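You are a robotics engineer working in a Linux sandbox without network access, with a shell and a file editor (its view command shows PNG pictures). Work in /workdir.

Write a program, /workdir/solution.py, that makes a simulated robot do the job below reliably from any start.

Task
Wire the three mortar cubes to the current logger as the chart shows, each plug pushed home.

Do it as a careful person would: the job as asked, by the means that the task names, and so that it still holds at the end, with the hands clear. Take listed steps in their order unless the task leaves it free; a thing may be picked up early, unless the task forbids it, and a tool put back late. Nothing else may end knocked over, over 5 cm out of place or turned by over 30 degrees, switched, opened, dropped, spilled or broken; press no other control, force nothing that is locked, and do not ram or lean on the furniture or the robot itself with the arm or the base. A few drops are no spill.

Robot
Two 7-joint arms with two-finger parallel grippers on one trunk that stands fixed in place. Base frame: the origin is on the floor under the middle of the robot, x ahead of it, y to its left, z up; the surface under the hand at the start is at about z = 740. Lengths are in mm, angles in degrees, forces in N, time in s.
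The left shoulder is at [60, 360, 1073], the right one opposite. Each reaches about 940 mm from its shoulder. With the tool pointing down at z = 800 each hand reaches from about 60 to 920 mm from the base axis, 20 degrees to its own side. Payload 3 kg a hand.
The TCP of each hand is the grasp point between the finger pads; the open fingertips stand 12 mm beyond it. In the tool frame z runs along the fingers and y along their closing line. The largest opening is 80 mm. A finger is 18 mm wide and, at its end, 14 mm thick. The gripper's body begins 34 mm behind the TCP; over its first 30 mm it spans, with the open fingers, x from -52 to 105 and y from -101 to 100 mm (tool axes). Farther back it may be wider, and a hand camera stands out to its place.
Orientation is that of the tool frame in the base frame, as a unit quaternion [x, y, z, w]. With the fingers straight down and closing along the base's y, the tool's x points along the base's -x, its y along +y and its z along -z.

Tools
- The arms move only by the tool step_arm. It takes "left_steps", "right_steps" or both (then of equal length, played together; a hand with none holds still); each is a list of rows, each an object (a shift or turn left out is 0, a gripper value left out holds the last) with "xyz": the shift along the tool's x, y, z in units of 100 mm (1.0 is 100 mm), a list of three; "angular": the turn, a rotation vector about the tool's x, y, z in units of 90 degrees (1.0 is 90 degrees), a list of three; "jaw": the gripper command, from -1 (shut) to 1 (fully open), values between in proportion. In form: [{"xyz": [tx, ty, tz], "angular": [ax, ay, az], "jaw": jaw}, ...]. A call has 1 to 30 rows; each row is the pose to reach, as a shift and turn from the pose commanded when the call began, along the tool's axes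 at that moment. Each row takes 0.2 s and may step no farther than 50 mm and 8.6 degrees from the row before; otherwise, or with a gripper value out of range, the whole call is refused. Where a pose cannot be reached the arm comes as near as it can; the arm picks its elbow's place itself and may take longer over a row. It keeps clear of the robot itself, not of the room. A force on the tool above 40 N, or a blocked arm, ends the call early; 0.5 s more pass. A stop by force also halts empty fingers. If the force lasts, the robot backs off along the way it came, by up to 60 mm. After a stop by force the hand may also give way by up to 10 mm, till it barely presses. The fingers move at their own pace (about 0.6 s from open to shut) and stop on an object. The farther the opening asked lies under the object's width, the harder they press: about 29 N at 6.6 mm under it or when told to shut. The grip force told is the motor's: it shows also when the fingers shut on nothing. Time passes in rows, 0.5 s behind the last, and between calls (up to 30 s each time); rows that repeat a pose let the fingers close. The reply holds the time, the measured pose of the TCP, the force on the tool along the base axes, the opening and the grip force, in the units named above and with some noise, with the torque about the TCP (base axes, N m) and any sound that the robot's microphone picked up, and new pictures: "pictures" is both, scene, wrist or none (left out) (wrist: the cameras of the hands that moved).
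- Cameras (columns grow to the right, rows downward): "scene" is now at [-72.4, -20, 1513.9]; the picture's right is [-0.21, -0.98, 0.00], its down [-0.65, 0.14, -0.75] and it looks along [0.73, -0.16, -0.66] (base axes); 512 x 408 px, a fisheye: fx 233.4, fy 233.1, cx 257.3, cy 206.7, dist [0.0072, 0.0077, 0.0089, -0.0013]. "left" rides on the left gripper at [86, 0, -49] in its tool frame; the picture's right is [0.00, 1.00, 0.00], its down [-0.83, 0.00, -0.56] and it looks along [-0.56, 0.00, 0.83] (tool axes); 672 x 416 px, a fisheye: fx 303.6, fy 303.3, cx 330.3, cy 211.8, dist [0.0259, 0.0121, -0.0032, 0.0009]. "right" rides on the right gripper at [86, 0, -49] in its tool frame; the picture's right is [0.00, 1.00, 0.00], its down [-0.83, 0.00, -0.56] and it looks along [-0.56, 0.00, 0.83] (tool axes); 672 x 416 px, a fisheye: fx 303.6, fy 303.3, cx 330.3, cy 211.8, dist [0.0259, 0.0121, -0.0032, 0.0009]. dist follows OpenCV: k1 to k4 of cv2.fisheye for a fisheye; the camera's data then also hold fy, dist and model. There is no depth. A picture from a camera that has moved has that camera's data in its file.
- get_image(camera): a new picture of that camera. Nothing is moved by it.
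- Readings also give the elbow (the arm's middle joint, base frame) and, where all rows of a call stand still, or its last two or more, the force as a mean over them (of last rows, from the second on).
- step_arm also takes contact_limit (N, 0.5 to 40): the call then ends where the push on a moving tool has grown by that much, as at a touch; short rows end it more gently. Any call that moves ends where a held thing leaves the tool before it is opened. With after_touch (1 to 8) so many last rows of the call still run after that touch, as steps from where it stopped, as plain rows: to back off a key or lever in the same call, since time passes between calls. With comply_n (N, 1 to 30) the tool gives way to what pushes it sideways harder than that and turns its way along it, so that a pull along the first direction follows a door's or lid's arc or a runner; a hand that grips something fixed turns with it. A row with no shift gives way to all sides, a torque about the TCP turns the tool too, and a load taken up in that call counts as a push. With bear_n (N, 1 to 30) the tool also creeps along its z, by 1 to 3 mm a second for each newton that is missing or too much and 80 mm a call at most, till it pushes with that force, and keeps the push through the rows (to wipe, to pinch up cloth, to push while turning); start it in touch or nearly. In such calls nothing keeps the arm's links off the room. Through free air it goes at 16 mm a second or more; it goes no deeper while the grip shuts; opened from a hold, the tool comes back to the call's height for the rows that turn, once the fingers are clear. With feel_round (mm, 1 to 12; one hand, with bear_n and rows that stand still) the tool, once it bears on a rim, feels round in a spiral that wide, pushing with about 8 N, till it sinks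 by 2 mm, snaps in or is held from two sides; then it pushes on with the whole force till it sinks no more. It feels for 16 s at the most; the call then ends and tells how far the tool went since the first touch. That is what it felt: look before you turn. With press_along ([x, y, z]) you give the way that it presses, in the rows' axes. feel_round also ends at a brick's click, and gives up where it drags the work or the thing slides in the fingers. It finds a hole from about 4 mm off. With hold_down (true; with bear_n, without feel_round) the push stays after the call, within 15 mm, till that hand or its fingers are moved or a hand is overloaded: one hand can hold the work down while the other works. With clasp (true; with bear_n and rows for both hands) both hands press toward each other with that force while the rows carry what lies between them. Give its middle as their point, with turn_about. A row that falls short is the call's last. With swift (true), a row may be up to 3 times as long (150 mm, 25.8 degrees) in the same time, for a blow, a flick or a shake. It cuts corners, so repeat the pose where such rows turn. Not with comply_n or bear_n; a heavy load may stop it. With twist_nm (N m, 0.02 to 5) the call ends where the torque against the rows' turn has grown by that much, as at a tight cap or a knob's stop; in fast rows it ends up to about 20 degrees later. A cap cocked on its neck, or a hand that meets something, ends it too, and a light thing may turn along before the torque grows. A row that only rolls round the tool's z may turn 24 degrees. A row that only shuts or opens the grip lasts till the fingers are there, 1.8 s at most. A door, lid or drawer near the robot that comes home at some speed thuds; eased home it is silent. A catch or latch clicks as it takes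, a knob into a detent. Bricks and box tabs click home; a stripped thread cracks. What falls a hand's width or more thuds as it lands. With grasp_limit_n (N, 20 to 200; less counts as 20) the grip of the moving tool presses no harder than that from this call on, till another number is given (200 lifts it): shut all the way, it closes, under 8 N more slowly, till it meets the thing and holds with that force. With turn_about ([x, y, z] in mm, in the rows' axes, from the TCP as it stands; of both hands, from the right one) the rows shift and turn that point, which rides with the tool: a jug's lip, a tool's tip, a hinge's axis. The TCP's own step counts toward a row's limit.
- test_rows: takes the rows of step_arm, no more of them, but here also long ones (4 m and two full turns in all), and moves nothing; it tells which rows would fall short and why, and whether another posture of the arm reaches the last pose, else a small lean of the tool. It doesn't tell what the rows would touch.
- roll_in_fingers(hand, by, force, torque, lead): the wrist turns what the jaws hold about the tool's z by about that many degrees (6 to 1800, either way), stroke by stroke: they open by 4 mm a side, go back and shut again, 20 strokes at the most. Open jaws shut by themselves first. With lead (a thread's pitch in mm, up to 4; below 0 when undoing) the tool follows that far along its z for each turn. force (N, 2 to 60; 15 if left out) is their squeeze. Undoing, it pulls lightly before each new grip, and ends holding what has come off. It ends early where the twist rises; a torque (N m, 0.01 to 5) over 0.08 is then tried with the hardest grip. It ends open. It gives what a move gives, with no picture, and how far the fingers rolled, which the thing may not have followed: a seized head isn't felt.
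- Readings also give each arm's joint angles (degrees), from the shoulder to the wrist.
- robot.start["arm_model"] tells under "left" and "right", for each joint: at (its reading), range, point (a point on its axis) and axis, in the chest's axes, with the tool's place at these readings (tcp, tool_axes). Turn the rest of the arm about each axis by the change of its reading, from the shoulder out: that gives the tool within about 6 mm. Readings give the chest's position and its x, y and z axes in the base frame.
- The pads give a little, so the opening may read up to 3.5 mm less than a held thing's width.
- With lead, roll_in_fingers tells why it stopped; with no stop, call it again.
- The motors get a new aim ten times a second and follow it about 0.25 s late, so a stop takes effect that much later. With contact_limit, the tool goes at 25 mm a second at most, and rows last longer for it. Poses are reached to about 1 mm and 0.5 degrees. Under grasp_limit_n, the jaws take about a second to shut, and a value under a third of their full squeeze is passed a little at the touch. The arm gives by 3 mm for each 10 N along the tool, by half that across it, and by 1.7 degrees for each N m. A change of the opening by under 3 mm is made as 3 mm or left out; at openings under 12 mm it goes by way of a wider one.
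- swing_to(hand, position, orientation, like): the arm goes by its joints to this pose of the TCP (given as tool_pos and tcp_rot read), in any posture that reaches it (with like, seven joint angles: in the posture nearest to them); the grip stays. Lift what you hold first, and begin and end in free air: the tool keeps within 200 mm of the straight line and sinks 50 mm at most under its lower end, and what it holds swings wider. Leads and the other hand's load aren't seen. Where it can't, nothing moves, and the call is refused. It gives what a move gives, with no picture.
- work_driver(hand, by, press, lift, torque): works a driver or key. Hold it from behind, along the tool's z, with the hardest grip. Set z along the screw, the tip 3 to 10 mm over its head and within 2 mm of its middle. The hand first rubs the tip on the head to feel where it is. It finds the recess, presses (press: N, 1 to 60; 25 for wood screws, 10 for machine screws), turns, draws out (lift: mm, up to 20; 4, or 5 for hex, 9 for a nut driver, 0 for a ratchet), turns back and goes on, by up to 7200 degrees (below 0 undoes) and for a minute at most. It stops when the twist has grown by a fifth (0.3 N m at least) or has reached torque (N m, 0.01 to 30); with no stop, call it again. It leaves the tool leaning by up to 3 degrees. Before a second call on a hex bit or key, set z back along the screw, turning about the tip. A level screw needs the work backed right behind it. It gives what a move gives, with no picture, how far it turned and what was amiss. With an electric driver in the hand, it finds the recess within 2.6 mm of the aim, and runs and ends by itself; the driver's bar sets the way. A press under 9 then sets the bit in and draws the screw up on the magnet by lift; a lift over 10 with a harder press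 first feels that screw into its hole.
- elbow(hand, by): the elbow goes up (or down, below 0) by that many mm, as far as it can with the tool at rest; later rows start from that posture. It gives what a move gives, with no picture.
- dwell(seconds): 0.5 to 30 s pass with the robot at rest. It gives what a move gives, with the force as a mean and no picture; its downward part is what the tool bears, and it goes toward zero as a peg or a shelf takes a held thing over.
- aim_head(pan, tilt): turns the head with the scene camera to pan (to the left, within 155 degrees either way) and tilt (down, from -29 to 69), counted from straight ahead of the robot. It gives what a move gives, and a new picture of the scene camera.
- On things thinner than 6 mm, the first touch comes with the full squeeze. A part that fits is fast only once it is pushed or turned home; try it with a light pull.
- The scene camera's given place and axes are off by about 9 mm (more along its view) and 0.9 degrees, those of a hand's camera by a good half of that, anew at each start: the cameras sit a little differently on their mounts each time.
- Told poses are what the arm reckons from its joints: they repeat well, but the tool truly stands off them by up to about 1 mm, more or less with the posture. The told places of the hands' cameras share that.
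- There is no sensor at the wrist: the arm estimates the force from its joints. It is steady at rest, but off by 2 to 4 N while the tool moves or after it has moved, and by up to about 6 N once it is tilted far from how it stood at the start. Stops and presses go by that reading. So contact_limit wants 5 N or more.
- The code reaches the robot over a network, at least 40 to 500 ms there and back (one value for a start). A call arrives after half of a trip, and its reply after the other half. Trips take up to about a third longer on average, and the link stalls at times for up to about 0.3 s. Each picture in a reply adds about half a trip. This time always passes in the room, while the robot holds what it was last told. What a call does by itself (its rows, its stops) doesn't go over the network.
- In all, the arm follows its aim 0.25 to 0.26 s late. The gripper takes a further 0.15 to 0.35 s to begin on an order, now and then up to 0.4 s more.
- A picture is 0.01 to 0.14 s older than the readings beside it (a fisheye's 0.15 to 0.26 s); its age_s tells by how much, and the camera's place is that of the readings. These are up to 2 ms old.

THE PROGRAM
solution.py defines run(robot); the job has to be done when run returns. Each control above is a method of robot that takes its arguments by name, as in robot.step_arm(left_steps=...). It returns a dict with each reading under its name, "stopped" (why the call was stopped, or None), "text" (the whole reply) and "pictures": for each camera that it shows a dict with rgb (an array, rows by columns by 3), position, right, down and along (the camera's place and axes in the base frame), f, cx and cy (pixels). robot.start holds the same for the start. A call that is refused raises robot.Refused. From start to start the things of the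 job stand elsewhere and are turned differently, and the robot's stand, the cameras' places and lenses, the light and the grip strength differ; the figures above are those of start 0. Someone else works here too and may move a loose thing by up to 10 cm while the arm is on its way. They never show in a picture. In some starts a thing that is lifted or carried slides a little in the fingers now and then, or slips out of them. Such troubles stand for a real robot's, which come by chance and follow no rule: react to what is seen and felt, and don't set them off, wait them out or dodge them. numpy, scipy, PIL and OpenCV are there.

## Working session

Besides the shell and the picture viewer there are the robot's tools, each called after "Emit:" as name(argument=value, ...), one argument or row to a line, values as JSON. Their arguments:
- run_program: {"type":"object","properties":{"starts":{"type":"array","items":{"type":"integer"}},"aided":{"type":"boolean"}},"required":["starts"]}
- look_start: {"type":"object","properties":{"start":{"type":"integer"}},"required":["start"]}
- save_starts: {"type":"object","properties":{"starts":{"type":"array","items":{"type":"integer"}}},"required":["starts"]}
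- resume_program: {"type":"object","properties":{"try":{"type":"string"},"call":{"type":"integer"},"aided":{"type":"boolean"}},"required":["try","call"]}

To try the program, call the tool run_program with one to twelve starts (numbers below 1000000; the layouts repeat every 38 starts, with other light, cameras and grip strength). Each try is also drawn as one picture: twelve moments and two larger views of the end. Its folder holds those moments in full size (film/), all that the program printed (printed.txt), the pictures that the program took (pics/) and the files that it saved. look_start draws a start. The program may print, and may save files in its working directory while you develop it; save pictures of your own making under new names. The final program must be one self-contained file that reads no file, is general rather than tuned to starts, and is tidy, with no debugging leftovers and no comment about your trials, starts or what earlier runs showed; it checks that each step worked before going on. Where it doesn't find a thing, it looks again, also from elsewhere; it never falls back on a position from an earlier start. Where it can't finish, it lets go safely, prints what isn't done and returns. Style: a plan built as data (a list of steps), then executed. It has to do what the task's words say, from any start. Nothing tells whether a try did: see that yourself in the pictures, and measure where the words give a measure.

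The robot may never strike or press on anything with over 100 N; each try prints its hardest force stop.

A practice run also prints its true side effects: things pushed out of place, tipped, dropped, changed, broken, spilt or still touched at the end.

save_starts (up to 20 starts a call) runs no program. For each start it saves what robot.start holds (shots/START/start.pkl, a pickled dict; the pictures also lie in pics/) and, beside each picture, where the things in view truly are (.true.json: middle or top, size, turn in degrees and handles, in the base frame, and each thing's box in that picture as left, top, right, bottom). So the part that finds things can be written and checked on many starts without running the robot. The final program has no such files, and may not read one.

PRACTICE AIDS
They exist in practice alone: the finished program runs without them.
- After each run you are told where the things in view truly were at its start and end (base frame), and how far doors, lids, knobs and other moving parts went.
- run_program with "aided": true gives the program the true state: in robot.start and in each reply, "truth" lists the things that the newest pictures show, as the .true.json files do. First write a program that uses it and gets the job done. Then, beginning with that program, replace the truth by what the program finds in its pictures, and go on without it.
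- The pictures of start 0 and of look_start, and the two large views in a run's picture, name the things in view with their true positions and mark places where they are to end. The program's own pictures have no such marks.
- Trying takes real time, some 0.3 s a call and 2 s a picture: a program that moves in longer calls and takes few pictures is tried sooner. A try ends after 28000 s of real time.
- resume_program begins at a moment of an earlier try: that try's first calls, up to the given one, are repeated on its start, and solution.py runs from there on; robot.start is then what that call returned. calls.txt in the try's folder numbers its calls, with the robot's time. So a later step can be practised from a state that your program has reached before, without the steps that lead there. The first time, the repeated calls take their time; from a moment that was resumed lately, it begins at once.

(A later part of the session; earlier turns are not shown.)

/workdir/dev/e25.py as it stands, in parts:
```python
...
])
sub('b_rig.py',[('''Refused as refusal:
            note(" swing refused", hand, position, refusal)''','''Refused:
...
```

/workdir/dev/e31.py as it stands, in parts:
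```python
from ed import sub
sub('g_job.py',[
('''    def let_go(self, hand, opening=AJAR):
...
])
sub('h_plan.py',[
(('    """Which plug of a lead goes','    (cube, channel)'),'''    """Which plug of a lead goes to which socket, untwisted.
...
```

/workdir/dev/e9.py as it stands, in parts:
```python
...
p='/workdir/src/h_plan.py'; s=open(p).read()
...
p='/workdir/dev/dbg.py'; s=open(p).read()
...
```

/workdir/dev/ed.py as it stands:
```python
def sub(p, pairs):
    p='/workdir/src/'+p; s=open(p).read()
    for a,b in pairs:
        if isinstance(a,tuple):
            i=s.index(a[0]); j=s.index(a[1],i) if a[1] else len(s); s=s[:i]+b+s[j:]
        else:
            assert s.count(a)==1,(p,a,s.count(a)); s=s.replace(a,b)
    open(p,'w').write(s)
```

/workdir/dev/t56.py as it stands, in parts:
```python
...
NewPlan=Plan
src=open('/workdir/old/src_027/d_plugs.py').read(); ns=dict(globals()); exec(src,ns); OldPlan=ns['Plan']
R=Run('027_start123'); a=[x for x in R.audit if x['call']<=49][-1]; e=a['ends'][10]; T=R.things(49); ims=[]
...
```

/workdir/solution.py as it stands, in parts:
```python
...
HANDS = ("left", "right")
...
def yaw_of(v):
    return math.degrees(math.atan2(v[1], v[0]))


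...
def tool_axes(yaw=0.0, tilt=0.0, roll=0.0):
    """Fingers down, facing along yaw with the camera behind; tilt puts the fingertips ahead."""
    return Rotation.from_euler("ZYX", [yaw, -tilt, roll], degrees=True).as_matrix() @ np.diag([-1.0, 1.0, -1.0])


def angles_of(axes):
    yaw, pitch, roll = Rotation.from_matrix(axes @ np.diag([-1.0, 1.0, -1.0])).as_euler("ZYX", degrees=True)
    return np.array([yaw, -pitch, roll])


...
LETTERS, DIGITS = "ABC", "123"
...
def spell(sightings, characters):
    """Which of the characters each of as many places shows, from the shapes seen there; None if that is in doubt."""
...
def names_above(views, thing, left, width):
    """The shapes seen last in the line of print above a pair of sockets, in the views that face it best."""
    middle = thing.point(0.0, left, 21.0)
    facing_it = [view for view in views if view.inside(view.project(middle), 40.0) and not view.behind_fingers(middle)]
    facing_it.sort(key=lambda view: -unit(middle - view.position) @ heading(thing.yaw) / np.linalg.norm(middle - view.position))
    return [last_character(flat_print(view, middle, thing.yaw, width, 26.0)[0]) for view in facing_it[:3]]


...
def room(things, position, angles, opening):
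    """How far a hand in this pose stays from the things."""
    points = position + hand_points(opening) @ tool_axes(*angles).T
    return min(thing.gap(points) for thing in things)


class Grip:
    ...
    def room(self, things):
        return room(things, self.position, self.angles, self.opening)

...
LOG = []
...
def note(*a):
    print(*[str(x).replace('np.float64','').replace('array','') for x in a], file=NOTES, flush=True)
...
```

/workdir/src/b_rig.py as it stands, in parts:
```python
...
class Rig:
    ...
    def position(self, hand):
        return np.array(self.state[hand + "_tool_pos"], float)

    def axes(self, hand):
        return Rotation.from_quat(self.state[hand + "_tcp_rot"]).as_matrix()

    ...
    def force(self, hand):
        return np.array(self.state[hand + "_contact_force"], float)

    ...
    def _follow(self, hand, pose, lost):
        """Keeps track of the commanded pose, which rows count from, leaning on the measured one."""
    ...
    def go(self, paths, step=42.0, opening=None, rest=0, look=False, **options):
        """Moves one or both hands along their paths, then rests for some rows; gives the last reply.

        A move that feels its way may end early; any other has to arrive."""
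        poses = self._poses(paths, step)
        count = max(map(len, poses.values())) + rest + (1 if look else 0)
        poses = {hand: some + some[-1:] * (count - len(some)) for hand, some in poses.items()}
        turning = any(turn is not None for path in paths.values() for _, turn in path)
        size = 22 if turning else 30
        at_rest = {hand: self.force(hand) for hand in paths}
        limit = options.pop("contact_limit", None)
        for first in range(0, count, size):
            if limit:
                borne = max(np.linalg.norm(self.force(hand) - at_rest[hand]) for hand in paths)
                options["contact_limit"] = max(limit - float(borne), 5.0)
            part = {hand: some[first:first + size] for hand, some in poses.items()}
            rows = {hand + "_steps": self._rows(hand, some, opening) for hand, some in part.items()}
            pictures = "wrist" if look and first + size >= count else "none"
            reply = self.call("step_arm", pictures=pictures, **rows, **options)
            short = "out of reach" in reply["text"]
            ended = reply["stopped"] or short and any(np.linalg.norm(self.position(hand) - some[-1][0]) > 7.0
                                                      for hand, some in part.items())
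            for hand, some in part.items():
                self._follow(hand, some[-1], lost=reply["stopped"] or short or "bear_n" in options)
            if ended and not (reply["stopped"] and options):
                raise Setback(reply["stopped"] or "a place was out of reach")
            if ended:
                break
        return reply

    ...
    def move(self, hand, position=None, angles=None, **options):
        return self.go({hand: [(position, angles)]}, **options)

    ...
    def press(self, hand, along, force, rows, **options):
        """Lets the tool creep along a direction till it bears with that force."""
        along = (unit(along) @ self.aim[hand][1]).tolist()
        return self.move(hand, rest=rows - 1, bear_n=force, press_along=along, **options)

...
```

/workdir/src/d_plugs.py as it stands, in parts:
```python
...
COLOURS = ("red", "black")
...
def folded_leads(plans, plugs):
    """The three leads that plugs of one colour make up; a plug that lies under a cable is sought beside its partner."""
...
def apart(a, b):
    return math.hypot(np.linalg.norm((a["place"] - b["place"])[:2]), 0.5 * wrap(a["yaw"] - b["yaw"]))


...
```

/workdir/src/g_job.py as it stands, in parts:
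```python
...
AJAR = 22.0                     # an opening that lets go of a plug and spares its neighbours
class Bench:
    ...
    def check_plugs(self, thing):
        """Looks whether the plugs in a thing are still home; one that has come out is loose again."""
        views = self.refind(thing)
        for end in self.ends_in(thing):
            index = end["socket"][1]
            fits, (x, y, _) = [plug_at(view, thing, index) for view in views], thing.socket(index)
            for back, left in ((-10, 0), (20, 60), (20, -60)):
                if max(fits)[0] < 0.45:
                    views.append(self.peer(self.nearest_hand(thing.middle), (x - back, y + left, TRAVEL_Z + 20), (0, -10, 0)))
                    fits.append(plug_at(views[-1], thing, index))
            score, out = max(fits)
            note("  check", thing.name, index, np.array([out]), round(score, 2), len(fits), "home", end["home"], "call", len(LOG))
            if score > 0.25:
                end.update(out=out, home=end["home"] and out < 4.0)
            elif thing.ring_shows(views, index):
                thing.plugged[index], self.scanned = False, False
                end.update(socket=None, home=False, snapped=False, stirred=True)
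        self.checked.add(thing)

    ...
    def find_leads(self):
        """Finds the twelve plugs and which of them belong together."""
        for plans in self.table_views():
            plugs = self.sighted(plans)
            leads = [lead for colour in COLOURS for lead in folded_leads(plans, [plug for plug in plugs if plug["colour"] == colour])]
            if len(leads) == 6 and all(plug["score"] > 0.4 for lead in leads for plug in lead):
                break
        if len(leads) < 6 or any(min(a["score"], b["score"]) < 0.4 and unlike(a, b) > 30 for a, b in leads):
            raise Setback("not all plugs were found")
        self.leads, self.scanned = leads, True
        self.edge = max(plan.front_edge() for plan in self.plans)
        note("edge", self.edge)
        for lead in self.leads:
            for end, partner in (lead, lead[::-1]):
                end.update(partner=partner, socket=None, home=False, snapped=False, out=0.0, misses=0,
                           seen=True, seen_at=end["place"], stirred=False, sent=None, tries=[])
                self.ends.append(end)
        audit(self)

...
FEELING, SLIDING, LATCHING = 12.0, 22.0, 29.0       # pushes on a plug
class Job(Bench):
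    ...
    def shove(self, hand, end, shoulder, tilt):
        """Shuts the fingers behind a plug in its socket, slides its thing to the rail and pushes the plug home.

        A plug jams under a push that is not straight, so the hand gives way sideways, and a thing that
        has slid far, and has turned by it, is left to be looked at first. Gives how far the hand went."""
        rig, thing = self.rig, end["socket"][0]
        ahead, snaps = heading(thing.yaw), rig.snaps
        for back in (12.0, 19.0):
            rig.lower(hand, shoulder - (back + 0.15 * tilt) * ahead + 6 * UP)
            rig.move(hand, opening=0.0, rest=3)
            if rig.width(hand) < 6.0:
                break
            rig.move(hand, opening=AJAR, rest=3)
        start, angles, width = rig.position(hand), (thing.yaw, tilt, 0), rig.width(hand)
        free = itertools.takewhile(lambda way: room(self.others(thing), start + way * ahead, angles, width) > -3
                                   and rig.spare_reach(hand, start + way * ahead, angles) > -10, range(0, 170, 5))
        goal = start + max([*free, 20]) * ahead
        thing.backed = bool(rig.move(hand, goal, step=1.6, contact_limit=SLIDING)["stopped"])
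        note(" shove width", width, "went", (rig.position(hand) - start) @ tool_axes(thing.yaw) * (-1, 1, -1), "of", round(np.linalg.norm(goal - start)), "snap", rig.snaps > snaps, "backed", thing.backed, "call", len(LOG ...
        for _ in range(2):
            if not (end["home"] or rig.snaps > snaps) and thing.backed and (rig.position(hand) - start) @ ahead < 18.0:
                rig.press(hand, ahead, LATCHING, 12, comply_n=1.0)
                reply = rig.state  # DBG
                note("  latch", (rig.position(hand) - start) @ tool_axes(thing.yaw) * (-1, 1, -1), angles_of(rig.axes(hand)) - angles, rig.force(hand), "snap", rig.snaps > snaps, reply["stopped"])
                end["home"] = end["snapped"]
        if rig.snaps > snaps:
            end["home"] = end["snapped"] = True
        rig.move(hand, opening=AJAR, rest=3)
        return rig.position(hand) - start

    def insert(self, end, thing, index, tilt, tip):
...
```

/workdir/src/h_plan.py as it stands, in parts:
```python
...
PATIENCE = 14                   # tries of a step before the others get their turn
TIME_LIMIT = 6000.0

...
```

```bash
cd /workdir; cp -r src old/src_031; cd dev; cat > e32.py <<'EOF'
from ed import sub
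sub('g_job.py',[
(('        thing.backed = bool(rig.move(hand, goal','        rig.move(hand, opening=AJAR, rest=3)\n        return rig.position(hand) - start'),
'''        try:
            thing.backed = bool(rig.move(hand, goal, step=1.6, contact_limit=SLIDING)["stopped"])
            note(" shove width", width, "went", (rig.position(hand) - start) @ tool_axes(thing.yaw) * (-1, 1, -1), "of", round(np.linalg.norm(goal - start)), "snap", rig.snaps > snaps, "backed", thing.backed, "call", len(LOG))
            for _ in range(2):
                if not (end["home"] or rig.snaps > snaps) and thing.backed and (rig.position(hand) - start) @ ahead < 18.0:
                    rig.press(hand, ahead, LATCHING, 12, comply_n=1.0)
                    reply = rig.state  # DBG
                    note("  latch", (rig.position(hand) - start) @ tool_axes(thing.yaw) * (-1, 1, -1), angles_of(rig.axes(hand)) - angles, rig.force(hand), "snap", rig.snaps > snaps, reply["stopped"])
                    end["home"] = end["firm"] = end["snapped"]
        finally:
            if rig.snaps > snaps:
                end.update(home=True, snapped=True, firm=False)
'''),
('''socket=None, home=False, snapped=False, out=0.0, misses=0,''','''socket=None, home=False, snapped=False, firm=False, out=0.0, misses=0,'''),
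('''        """Looks whether the plugs in a thing are still home; one that has come out is loose again."""
''','''        """Looks whether the plugs in a thing are still home; one that has come out is loose again.

        A cable across a plug can make it seem to stand out, so one that has stayed firm under a new push is trusted."""
'''),
('''            if score > 0.25:
                end.update(out=out,''','''            if score > 0.25:
                out = 0.0 if end["firm"] else out
                end.update(out=out,'''),
('end.update(socket=None, home=False, snapped=False, stirred=True)','end.update(socket=None, home=False, snapped=False, firm=False, stirred=True)'),
])
sub('b_rig.py',[
('''            short = "out of reach" in reply["text"]
            ended = reply["stopped"] or short and any(np.linalg.norm(self.position(hand) - some[-1][0]) > 7.0
                                                      for hand, some in part.items())
            for hand, some in part.items():
                self._follow(hand, some[-1], lost=reply["stopped"] or short or "bear_n" in options)
''','''            short, pressing = "out of reach" in reply["text"], "bear_n" in options
            astray = any(np.linalg.norm(self.position(hand) - some[-1][0]) > 7.0 for hand, some in part.items())
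            ended = reply["stopped"] or short and astray and not pressing
            for hand, some in part.items():
                self._follow(hand, some[-1], lost=reply["stopped"] or short or pressing)
'''),
])
sub('h_plan.py',[('TIME_LIMIT = 6000.0','TIME_LIMIT = 4800.0')])
EOF
python3 e32.py; cd ..; python3 dev/strip.py /workdir/solution.py; python3 -m py_compile solution.py; sed -n 1,96p src/c_sockets.py; cat src/e_chart.py; awk 'length>130{print FILENAME": "FNR": "length}' solution.py; grep -n -i -E "start[0-9]|trial|debug|practice|run [0-9]|todo|open\(|print\(" solution.py
```

```text
never used run
1962 lines; longest 137

# ---------------------------------------------------------------- sockets

RING_EDGES = (2.2, 4.3, 8.0)    # radii of a socket's hole and of its coloured ring
PAIR_GAP = 44.0                 # from a red socket to its black neighbour
SOCKET_HEIGHTS = (40.0, 60.0)   # above the table: of the logger, of a cube
LABEL = (55.0, 0.0, 40.0)       # of the white label on a cube: behind, left of and above the middle of its sockets
LABEL_HALF = 18.0


def ring_pattern(radius, blur):
    hole, inner, outer = (0.5 + 0.5 * np.tanh((radius - edge) / blur) for edge in RING_EDGES)
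    return hole - inner + outer


def fit_ring(view, centre, yaw=0.0):
    """Fits a socket's ring near a point of an upright face; gives its place, colour and the fit's quality."""
    reach = RING_EDGES[2] + 2.5
    across = heading(yaw + 90)
    corners = view.project([centre + reach * (a * across + b * UP) for a in (-1, 1) for b in (-1, 1)])
    if not view.inside(corners).all():
        return None
    (x0, y0), (x1, y1) = corners.min(0).astype(int), corners.max(0).astype(int) + 1
    pixels = np.stack(np.meshgrid(np.arange(x0, x1 + 1), np.arange(y0, y1 + 1)), -1).reshape(-1, 2)
    pixels = pixels[np.linalg.norm(view.meet(pixels, centre, heading(yaw)) - centre, axis=1) < reach]
    if len(pixels) < 60:
        return None
    colours = view.rgb[pixels[:, 1], pixels[:, 0]].astype(float)
    rays = view.ray(pixels)

    def radii(p):
        middle, normal = centre + p[0] * across + p[1] * UP, heading(yaw + 10 * p[3])
        hits = view.position + rays * (((middle - view.position) @ normal) / (rays @ normal))[:, None]
        return np.linalg.norm(hits - middle, axis=1) / p[2]

    shade = colours[:, 1] - colours[:, 1].mean()
    shade /= shade.std() + 1e-6

    def misfit(p):
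        pattern = ring_pattern(radii(p), 0.2 + abs(p[4]))
        pattern = (pattern - pattern.mean()) / (pattern.std() + 1e-6)
        return np.append(pattern - shade, 0.3 * p[3])

    fit = optimize.least_squares(misfit, [0, 0, 1, 0, 0.6], max_nfev=15, xtol=1e-3, ftol=1e-3)
    radius = radii(fit.x)
    band, around = colours[(radius > 5.0) & (radius < 7.3)], colours[radius > 8.8]
    if min(len(band), len(around)) < 5 or not 0.7 < fit.x[2] < 1.4:
        return None
    tint = np.median(band, 0) / np.maximum(np.median(around, 0), 1)
    middle = centre + fit.x[0] * across + fit.x[1] * UP
    return {"view": view, "pixel": view.project(middle), "red": tint[0] > tint[1] + 0.2,
            "place": view.position + (middle - view.position) / fit.x[2],
            "quality": 1 - np.mean(fit.fun[:-1] ** 2) / 2 if tint[1] < 0.75 else 0.0}


def find_rings(view):
    """All socket rings in a view, sought on upright planes at a series of distances."""
    template = ring_pattern(np.hypot(*np.mgrid[-10:11, -10:11]), 0.9).astype(np.float32)
    found = []
    for distance in 90.0 * 1.13 ** np.arange(15):
        half = int(1.2 * distance)
        origin = np.array([view.position[0] + distance, view.position[1] + half, TABLE_Z + 95])
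        points = grid(origin, -UP, (0, -1, 0), 85, 2 * half)
        colours, seen = view.sample(points)
        score = cv2.matchTemplate(np.ascontiguousarray(colours[..., 1]), template, cv2.TM_CCOEFF_NORMED)
        peaks = (score > 0.55) & (score == ndimage.maximum_filter(score, 11)) & seen[10:-10, 10:-10]
        found += [(score[r, c], points[r + 10, c + 10]) for r, c in zip(*np.nonzero(peaks))]
    rings, tried = [], []
    for _, centre in sorted(found, key=lambda item: -item[0])[:80]:
        pixel = view.project(centre)
        if all(np.linalg.norm(pixel - other) > 5 for other in tried):
            tried.append(pixel)
            ring = fit_ring(view, centre)
            if ring and ring["quality"] > 0.8:
                rings.append(ring)
    return rings


def ring_pairs(rings):
    """Red rings with their black neighbours, placed by the gap between them and by their being level."""
    pairs = []
    for red, black in itertools.product([r for r in rings if r["red"]], [r for r in rings if not r["red"]]):
        gap = red["place"] - black["place"]
        if abs(gap[1] - PAIR_GAP) < 24 and abs(gap[0]) < 45 and abs(gap[2]) < 24:
            view = red["view"]
            rays = view.ray([red["pixel"], black["pixel"]])
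            spots = rays / -rays[:, 2:]
            places = view.position + spots * PAIR_GAP / np.linalg.norm(spots[0] - spots[1])
            if 22 < places[0, 2] - TABLE_Z < 78 and abs(wrap(yaw_of(places[0] - places[1]) - 90)) < 55:
                pairs.append({"rings": (red, black), "places": places})
    return pairs


def pair_groups(views):
    """The sightings of each pair of sockets, from left to right, with the nearest sighting first."""
    pairs = [pair for view in views for pair in ring_pairs(view.rings)]


# ---------------------------------------------------------------- reading

PRINT_CELL = 0.5                # of a flattened picture of print
LETTERS, DIGITS = "ABC", "123"
STROKES = {"A": [(8, 95), (45, 5), (55, 5), (92, 95), (80, 68), (20, 68)],
           "B": [(12, 48), (65, 48), (82, 28), (65, 7), (12, 7), (12, 93), (68, 93), (88, 72), (65, 48)],
           "C": [(88, 27), (72, 8), (35, 8), (12, 32), (12, 68), (35, 92), (72, 92), (88, 72)],
           "1": [(12, 24), (50, 6), (54, 6), (54, 93), (8, 93), (92, 93)],
           "2": [(14, 26), (30, 8), (65, 7), (86, 24), (78, 45), (16, 82), (12, 93), (90, 93)],
           "3": [(14, 24), (32, 7), (66, 7), (84, 26), (68, 45), (42, 48), (70, 52), (88, 72), (68, 92), (30, 92), (12, 75)]}


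def flat_print(view, middle, yaw, width, height, lean=0.0):
    """How dark and how red the print is on a standing sheet, against the paper about it."""
    right, down = -PRINT_CELL * heading(yaw + 90), -PRINT_CELL * unit(UP + lean * heading(yaw))
    rows, columns = int(height / PRINT_CELL), int(width / PRINT_CELL)
    rgb, seen = view.sample(grid(middle - rows / 2 * down - columns / 2 * right, down, right, rows, columns))
    rgb = cv2.GaussianBlur(rgb, (0, 0), 0.8)
    shade = rgb / np.maximum(cv2.blur(cv2.morphologyEx(rgb, cv2.MORPH_CLOSE, np.ones((21, 21), np.uint8)), (9, 9)), 1.0)
    return (1 - shade[..., 1]) * seen, (shade[..., 0] - shade[..., 1]) * seen


def outline(ink):
    """A character's shape, whatever its size and weight."""
    shape = cv2.GaussianBlur(cv2.resize(ink.astype(np.float32), (12, 16), interpolation=cv2.INTER_AREA), (0, 0), 0.9)
    return unit((shape - shape.mean()).ravel())


@functools.cache
def specimen(character):
    return outline(cv2.polylines(np.zeros((100, 100), np.uint8), [np.array(STROKES[character], np.int32)], False, 255, 17))


def last_character(ink):
    """The shape of the rightmost character in a line of print, or None."""
    blots = ndimage.label(ink > max(0.6 * np.percentile(ink, 98), 0.15))[0]
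    boxes = [(rows, columns) for rows, columns in ndimage.find_objects(blots)
             if 7 < (rows.stop - rows.start) * PRINT_CELL < 24 and 0 < rows.start and rows.stop < ink.shape[0]
             and 0.25 < (columns.stop - columns.start) / (rows.stop - rows.start) < 1.7]
    return outline(ink[max(boxes, key=lambda box: box[1].start)]) if boxes else None


def spell(sightings, characters):
    """Which of the characters each of as many places shows, from the shapes seen there; None if that is in doubt."""
    sightings = [[shape for shape in shapes if shape is not None] for shapes in sightings]
    if sum(not shapes for shapes in sightings) > 1:
        return None
    fits = [{c: sum(shape @ specimen(c) for shape in shapes) / max(len(shapes), 1) for c in characters} for shapes in sightings]
    scores = sorted((sum(fit[c] for fit, c in zip(fits, order)), order) for order in itertools.permutations(characters))
    note("  spelt", scores[-1], round(scores[-1][0] - scores[-2][0], 2))
    return scores[-1][1] if scores[-1][0] > max(1.0, scores[-2][0] + 0.25) else None


def names_above(views, thing, left, width):
    """The shapes seen last in the line of print above a pair of sockets, in the views that face it best."""
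    middle = thing.point(0.0, left, 21.0)
    facing_it = [view for view in views if view.inside(view.project(middle), 40.0) and not view.behind_fingers(middle)]
    facing_it.sort(key=lambda view: -unit(middle - view.position) @ heading(thing.yaw) / np.linalg.norm(middle - view.position))
    return [last_character(flat_print(view, middle, thing.yaw, width, 26.0)[0]) for view in facing_it[:3]]


def chart_links(view, middle):
    """The channel that the chart joins to each cube, by the names at the ends of its red lines; None if unreadable."""
    ink, red = flat_print(view, middle, 0.0, 560.0, 260.0, lean=0.55)
    blots = ndimage.label(red > 0.17)[0]
    rows = []
    for number, (_, columns) in enumerate(ndimage.find_objects(blots), 1):
        y, x = np.nonzero(blots[:, columns] == number)
        length = columns.stop - columns.start
        if length * PRINT_CELL > 45 and len(x) / length * PRINT_CELL < 5.5:
            slope, height = np.polyfit(x, y, 1)
            windows = [(height + slope * (start + 0.5 * span) * length, columns.start + start * length, span * length)
                       for start, span in ((-0.45, 0.44), (1.3, 0.5))]
            rows.append([last_character(ink[max(int(y - 0.1 * length), 0):int(y + 0.19 * length), max(int(x), 0):int(x + span)])
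                         for y, x, span in windows])
    rows = [row for row in rows if all(shape is not None for shape in row)]
    if len(rows) == len(LETTERS):
        letters, digits = (spell([[row[side]] for row in rows], names) for side, names in enumerate((LETTERS, DIGITS)))
        if letters and digits:
            return dict(zip(letters, digits))
    return None
solution.py: 611: 132
solution.py: 1289: 131
solution.py: 1339: 136
solution.py: 1359: 134
solution.py: 1403: 133
solution.py: 1583: 132
917:def flat_print(view, middle, yaw, width, height, lean=0.0):
962:    return [last_character(flat_print(view, middle, thing.yaw, width, 26.0)[0]) for view in facing_it[:3]]
967:    ink, red = flat_print(view, middle, 0.0, 560.0, 260.0, lean=0.55)
1962:    print("not done: " + "; ".join(failures) if failures else "all six leads are plugged home")
```

```bash
cd /workdir; grep -n "def shove" -A34 solution.py; grep -n "def check_plugs" -A22 solution.py; python3 -c "
import random
random.seed(2027); seen=set(); out=[]
while len(out)<10:
    n=random.randrange(1000,1000000)
    if n%38 not in seen: seen.add(n%38); out.append(n)
print(out,[n%38 for n in out])"
```

```text
1691:    def shove(self, hand, end, shoulder, tilt):
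1692-        """Shuts the fingers behind a plug in its socket, slides its thing to the rail and pushes the plug home.
1693-
1694-        A plug jams under a push that is not straight, so the hand gives way sideways, and a thing that
1695-        has slid far, and has turned by it, is left to be looked at first. Gives how far the hand went."""
1696-        rig, thing = self.rig, end["socket"][0]
1697-        ahead, snaps = heading(thing.yaw), rig.snaps
1698-        for back in (12.0, 19.0):
1699-            rig.lower(hand, shoulder - (back + 0.15 * tilt) * ahead + 6 * UP)
1700-            rig.move(hand, opening=0.0, rest=3)
1701-            if rig.width(hand) < 6.0:
1702-                break
1703-            rig.move(hand, opening=AJAR, rest=3)
1704-        start, angles, width = rig.position(hand), (thing.yaw, tilt, 0), rig.width(hand)
1705-        free = itertools.takewhile(lambda way: room(self.others(thing), start + way * ahead, angles, width) > -3
1706-                                   and rig.spare_reach(hand, start + way * ahead, angles) > -10, range(0, 170, 5))
1707-        goal = start + max([*free, 20]) * ahead
1708-        try:
1709-            thing.backed = bool(rig.move(hand, goal, step=1.6, contact_limit=SLIDING)["stopped"])
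1710-            for _ in range(2):
1711-                if not (end["home"] or rig.snaps > snaps) and thing.backed and (rig.position(hand) - start) @ ahead < 18.0:
1712-                    rig.press(hand, ahead, LATCHING, 12, comply_n=1.0)
1713-                    end["home"] = end["firm"] = end["snapped"]
1714-        finally:
1715-            if rig.snaps > snaps:
1716-                end.update(home=True, snapped=True, firm=False)
1717-        rig.move(hand, opening=AJAR, rest=3)
1718-        return rig.position(hand) - start
1719-
1720-    def insert(self, end, thing, index, tilt, tip):
1721-        """Plugs the held plug in, lets go of it and sees where that has left the thing."""
1722-        rig, hand = self.rig, self.held["hand"]
1723-        self.line_up(thing, index, tilt, tip)
1724-        ahead, snaps, shift = heading(thing.yaw), rig.snaps, np.zeros(3)
1725-        is_in, clean = self.feel_in(thing, index, tilt, tip)
1308:    def check_plugs(self, thing):
1309-        """Looks whether the plugs in a thing are still home; one that has come out is loose again.
1310-
1311-        A cable across a plug can make it seem to stand out, so one that has stayed firm under a new push is trusted."""
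1312-        views = self.refind(thing)
1313-        for end in self.ends_in(thing):
1314-            index = end["socket"][1]
1315-            fits, (x, y, _) = [plug_at(view, thing, index) for view in views], thing.socket(index)
1316-            for back, left in ((-10, 0), (20, 60), (20, -60)):
1317-                if max(fits)[0] < 0.45:
1318-                    views.append(self.peer(self.nearest_hand(thing.middle), (x - back, y + left, TRAVEL_Z + 20), (0, -10, 0)))
1319-                    fits.append(plug_at(views[-1], thing, index))
1320-            score, out = max(fits)
1321-            if score > 0.25:
1322-                out = 0.0 if end["firm"] else out
1323-                end.update(out=out, home=end["home"] and out < 4.0)
1324-            elif thing.ring_shows(views, index):
1325-                thing.plugged[index], self.scanned = False, False
1326-                end.update(socket=None, home=False, snapped=False, firm=False, stirred=True)
1327-        self.checked.add(thing)
1328-
1329-    # ---- finding the leads
1330-
[114595, 973076, 487593, 15223, 339146, 832060, 426810, 657118, 949279, 846031] [25, 10, 15, 23, 34, 12, 32, 22, 1, 37]
```

```bash
cd /workdir; awk 'length>130{print FNR": "$0}' solution.py; python3 -m pyflakes solution.py 2>&1 | head; python3 - <<'EOF'
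import pickle, importlib.util
spec=importlib.util.spec_from_file_location('s','/workdir/solution.py'); m=importlib.util.module_from_spec(spec); spec.loader.exec_module(m); print('imports', m.TIME_LIMIT)
EOF
```

```text
611:         coarse = cv2.resize(cv2.GaussianBlur(rgb, (0, 0), 1.5 / cell), None, fx=cell / 2, fy=cell / 2, interpolation=cv2.INTER_AREA)
1289:             digits = spell([names_above(self.fronts, logger, left, 80.0) for left in logger.offsets.reshape(3, 2).mean(1)], DIGITS)
1339:             places = {hand: rig.within_reach(hand, np.array([x - back, y + left + 160 * SIDE[hand], VIEW_Z]), angles) for hand in HANDS}
1359:             leads = [lead for colour in COLOURS for lead in folded_leads(plans, [plug for plug in plugs if plug["colour"] == colour])]
1403:             plug = max([plug] + [p for p in nearby if p["colour"] == end["colour"] and apart(p, end) < 22], key=lambda p: p["score"])
1583:                 cost += 10 * (1 - bare_share(self.plans, next_one.spot, yaw_of(way))) + max(15 - next_one.room(self.things), 0) / 10
python3.13: No module named pyflakes
imports 4800.0
```

```bash
cd /workdir/dev; cat > e33.py <<'EOF'
from ed import sub
sub('d_plugs.py',[('''        coarse = cv2.resize(cv2.GaussianBlur(rgb, (0, 0), 1.5 / cell), None, fx=cell / 2, fy=cell / 2, interpolation=cv2.INTER_AREA)
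''','''        coarse = cv2.resize(cv2.GaussianBlur(rgb, (0, 0), 1.5 / cell), None, fx=cell / 2, fy=cell / 2,
                            interpolation=cv2.INTER_AREA)
''')])
sub('g_job.py',[
('''digits = spell([names_above(self.fronts, logger, left, 80.0) for left in logger.offsets.reshape(3, 2).mean(1)], DIGITS)
''','''digits = spell([names_above(self.fronts, logger, offset, 80.0)
                            for offset in logger.offsets.reshape(3, 2).mean(1)], DIGITS)
'''),
('''VIEW_Z]), angles) for hand in HANDS}
''','''VIEW_Z]), angles)
                      for hand in HANDS}
'''),
('''leads = [lead for colour in COLOURS for lead in folded_leads(''','''leads = [lead for colour in COLOURS
                     for lead in folded_leads('''),
('''            plug = max([plug] + [p for p in nearby if p["colour"] == end["colour"] and apart(p, end) < 22], key=lambda p: p["score"])
''','''            nearby = [p for p in nearby if p["colour"] == end["colour"] and apart(p, end) < 22]
            plug = max([plug] + nearby, key=lambda p: p["score"])
'''),
('''yaw_of(way))) + max(15 - next_one.room(self.things), 0) / 10
''','''yaw_of(way)))
                cost += max(15 - next_one.room(self.things), 0) / 10
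'''),
])
EOF
python3 e33.py; cd ..; cp solution.py /tmp/prev.py; python3 dev/strip.py /workdir/solution.py; python3 -m py_compile solution.py; diff /tmp/prev.py solution.py; cp -r src old/src_032; cp solution.py old/final_032.py
```

```text
never used run
1968 lines; longest 130
611c611,612
<         coarse = cv2.resize(cv2.GaussianBlur(rgb, (0, 0), 1.5 / cell), None, fx=cell / 2, fy=cell / 2, interpolation=cv2.INTER_AREA)
---
>         coarse = cv2.resize(cv2.GaussianBlur(rgb, (0, 0), 1.5 / cell), None, fx=cell / 2, fy=cell / 2,
>                             interpolation=cv2.INTER_AREA)
1289c1290,1291
<             digits = spell([names_above(self.fronts, logger, left, 80.0) for left in logger.offsets.reshape(3, 2).mean(1)], DIGITS)
---
>             digits = spell([names_above(self.fronts, logger, offset, 80.0)
>                             for offset in logger.offsets.reshape(3, 2).mean(1)], DIGITS)
1339c1341,1342
<             places = {hand: rig.within_reach(hand, np.array([x - back, y + left + 160 * SIDE[hand], VIEW_Z]), angles) for hand in HANDS}
---
>             places = {hand: rig.within_reach(hand, np.array([x - back, y + left + 160 * SIDE[hand], VIEW_Z]), angles)
>                       for hand in HANDS}
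1359c1362,1363
<             leads = [lead for colour in COLOURS for lead in folded_leads(plans, [plug for plug in plugs if plug["colour"] == colour])]
---
>             leads = [lead for colour in COLOURS
>                      for lead in folded_leads(plans, [plug for plug in plugs if plug["colour"] == colour])]
1403c1407,1408
<             plug = max([plug] + [p for p in nearby if p["colour"] == end["colour"] and apart(p, end) < 22], key=lambda p: p["score"])
---
>             nearby = [p for p in nearby if p["colour"] == end["colour"] and apart(p, end) < 22]
>             plug = max([plug] + nearby, key=lambda p: p["score"])
1583c1588,1589
<                 cost += 10 * (1 - bare_share(self.plans, next_one.spot, yaw_of(way))) + max(15 - next_one.room(self.things), 0) / 10
---
>                 cost += 10 * (1 - bare_share(self.plans, next_one.spot, yaw_of(way)))
>                 cost += max(15 - next_one.room(self.things), 0) / 10
```

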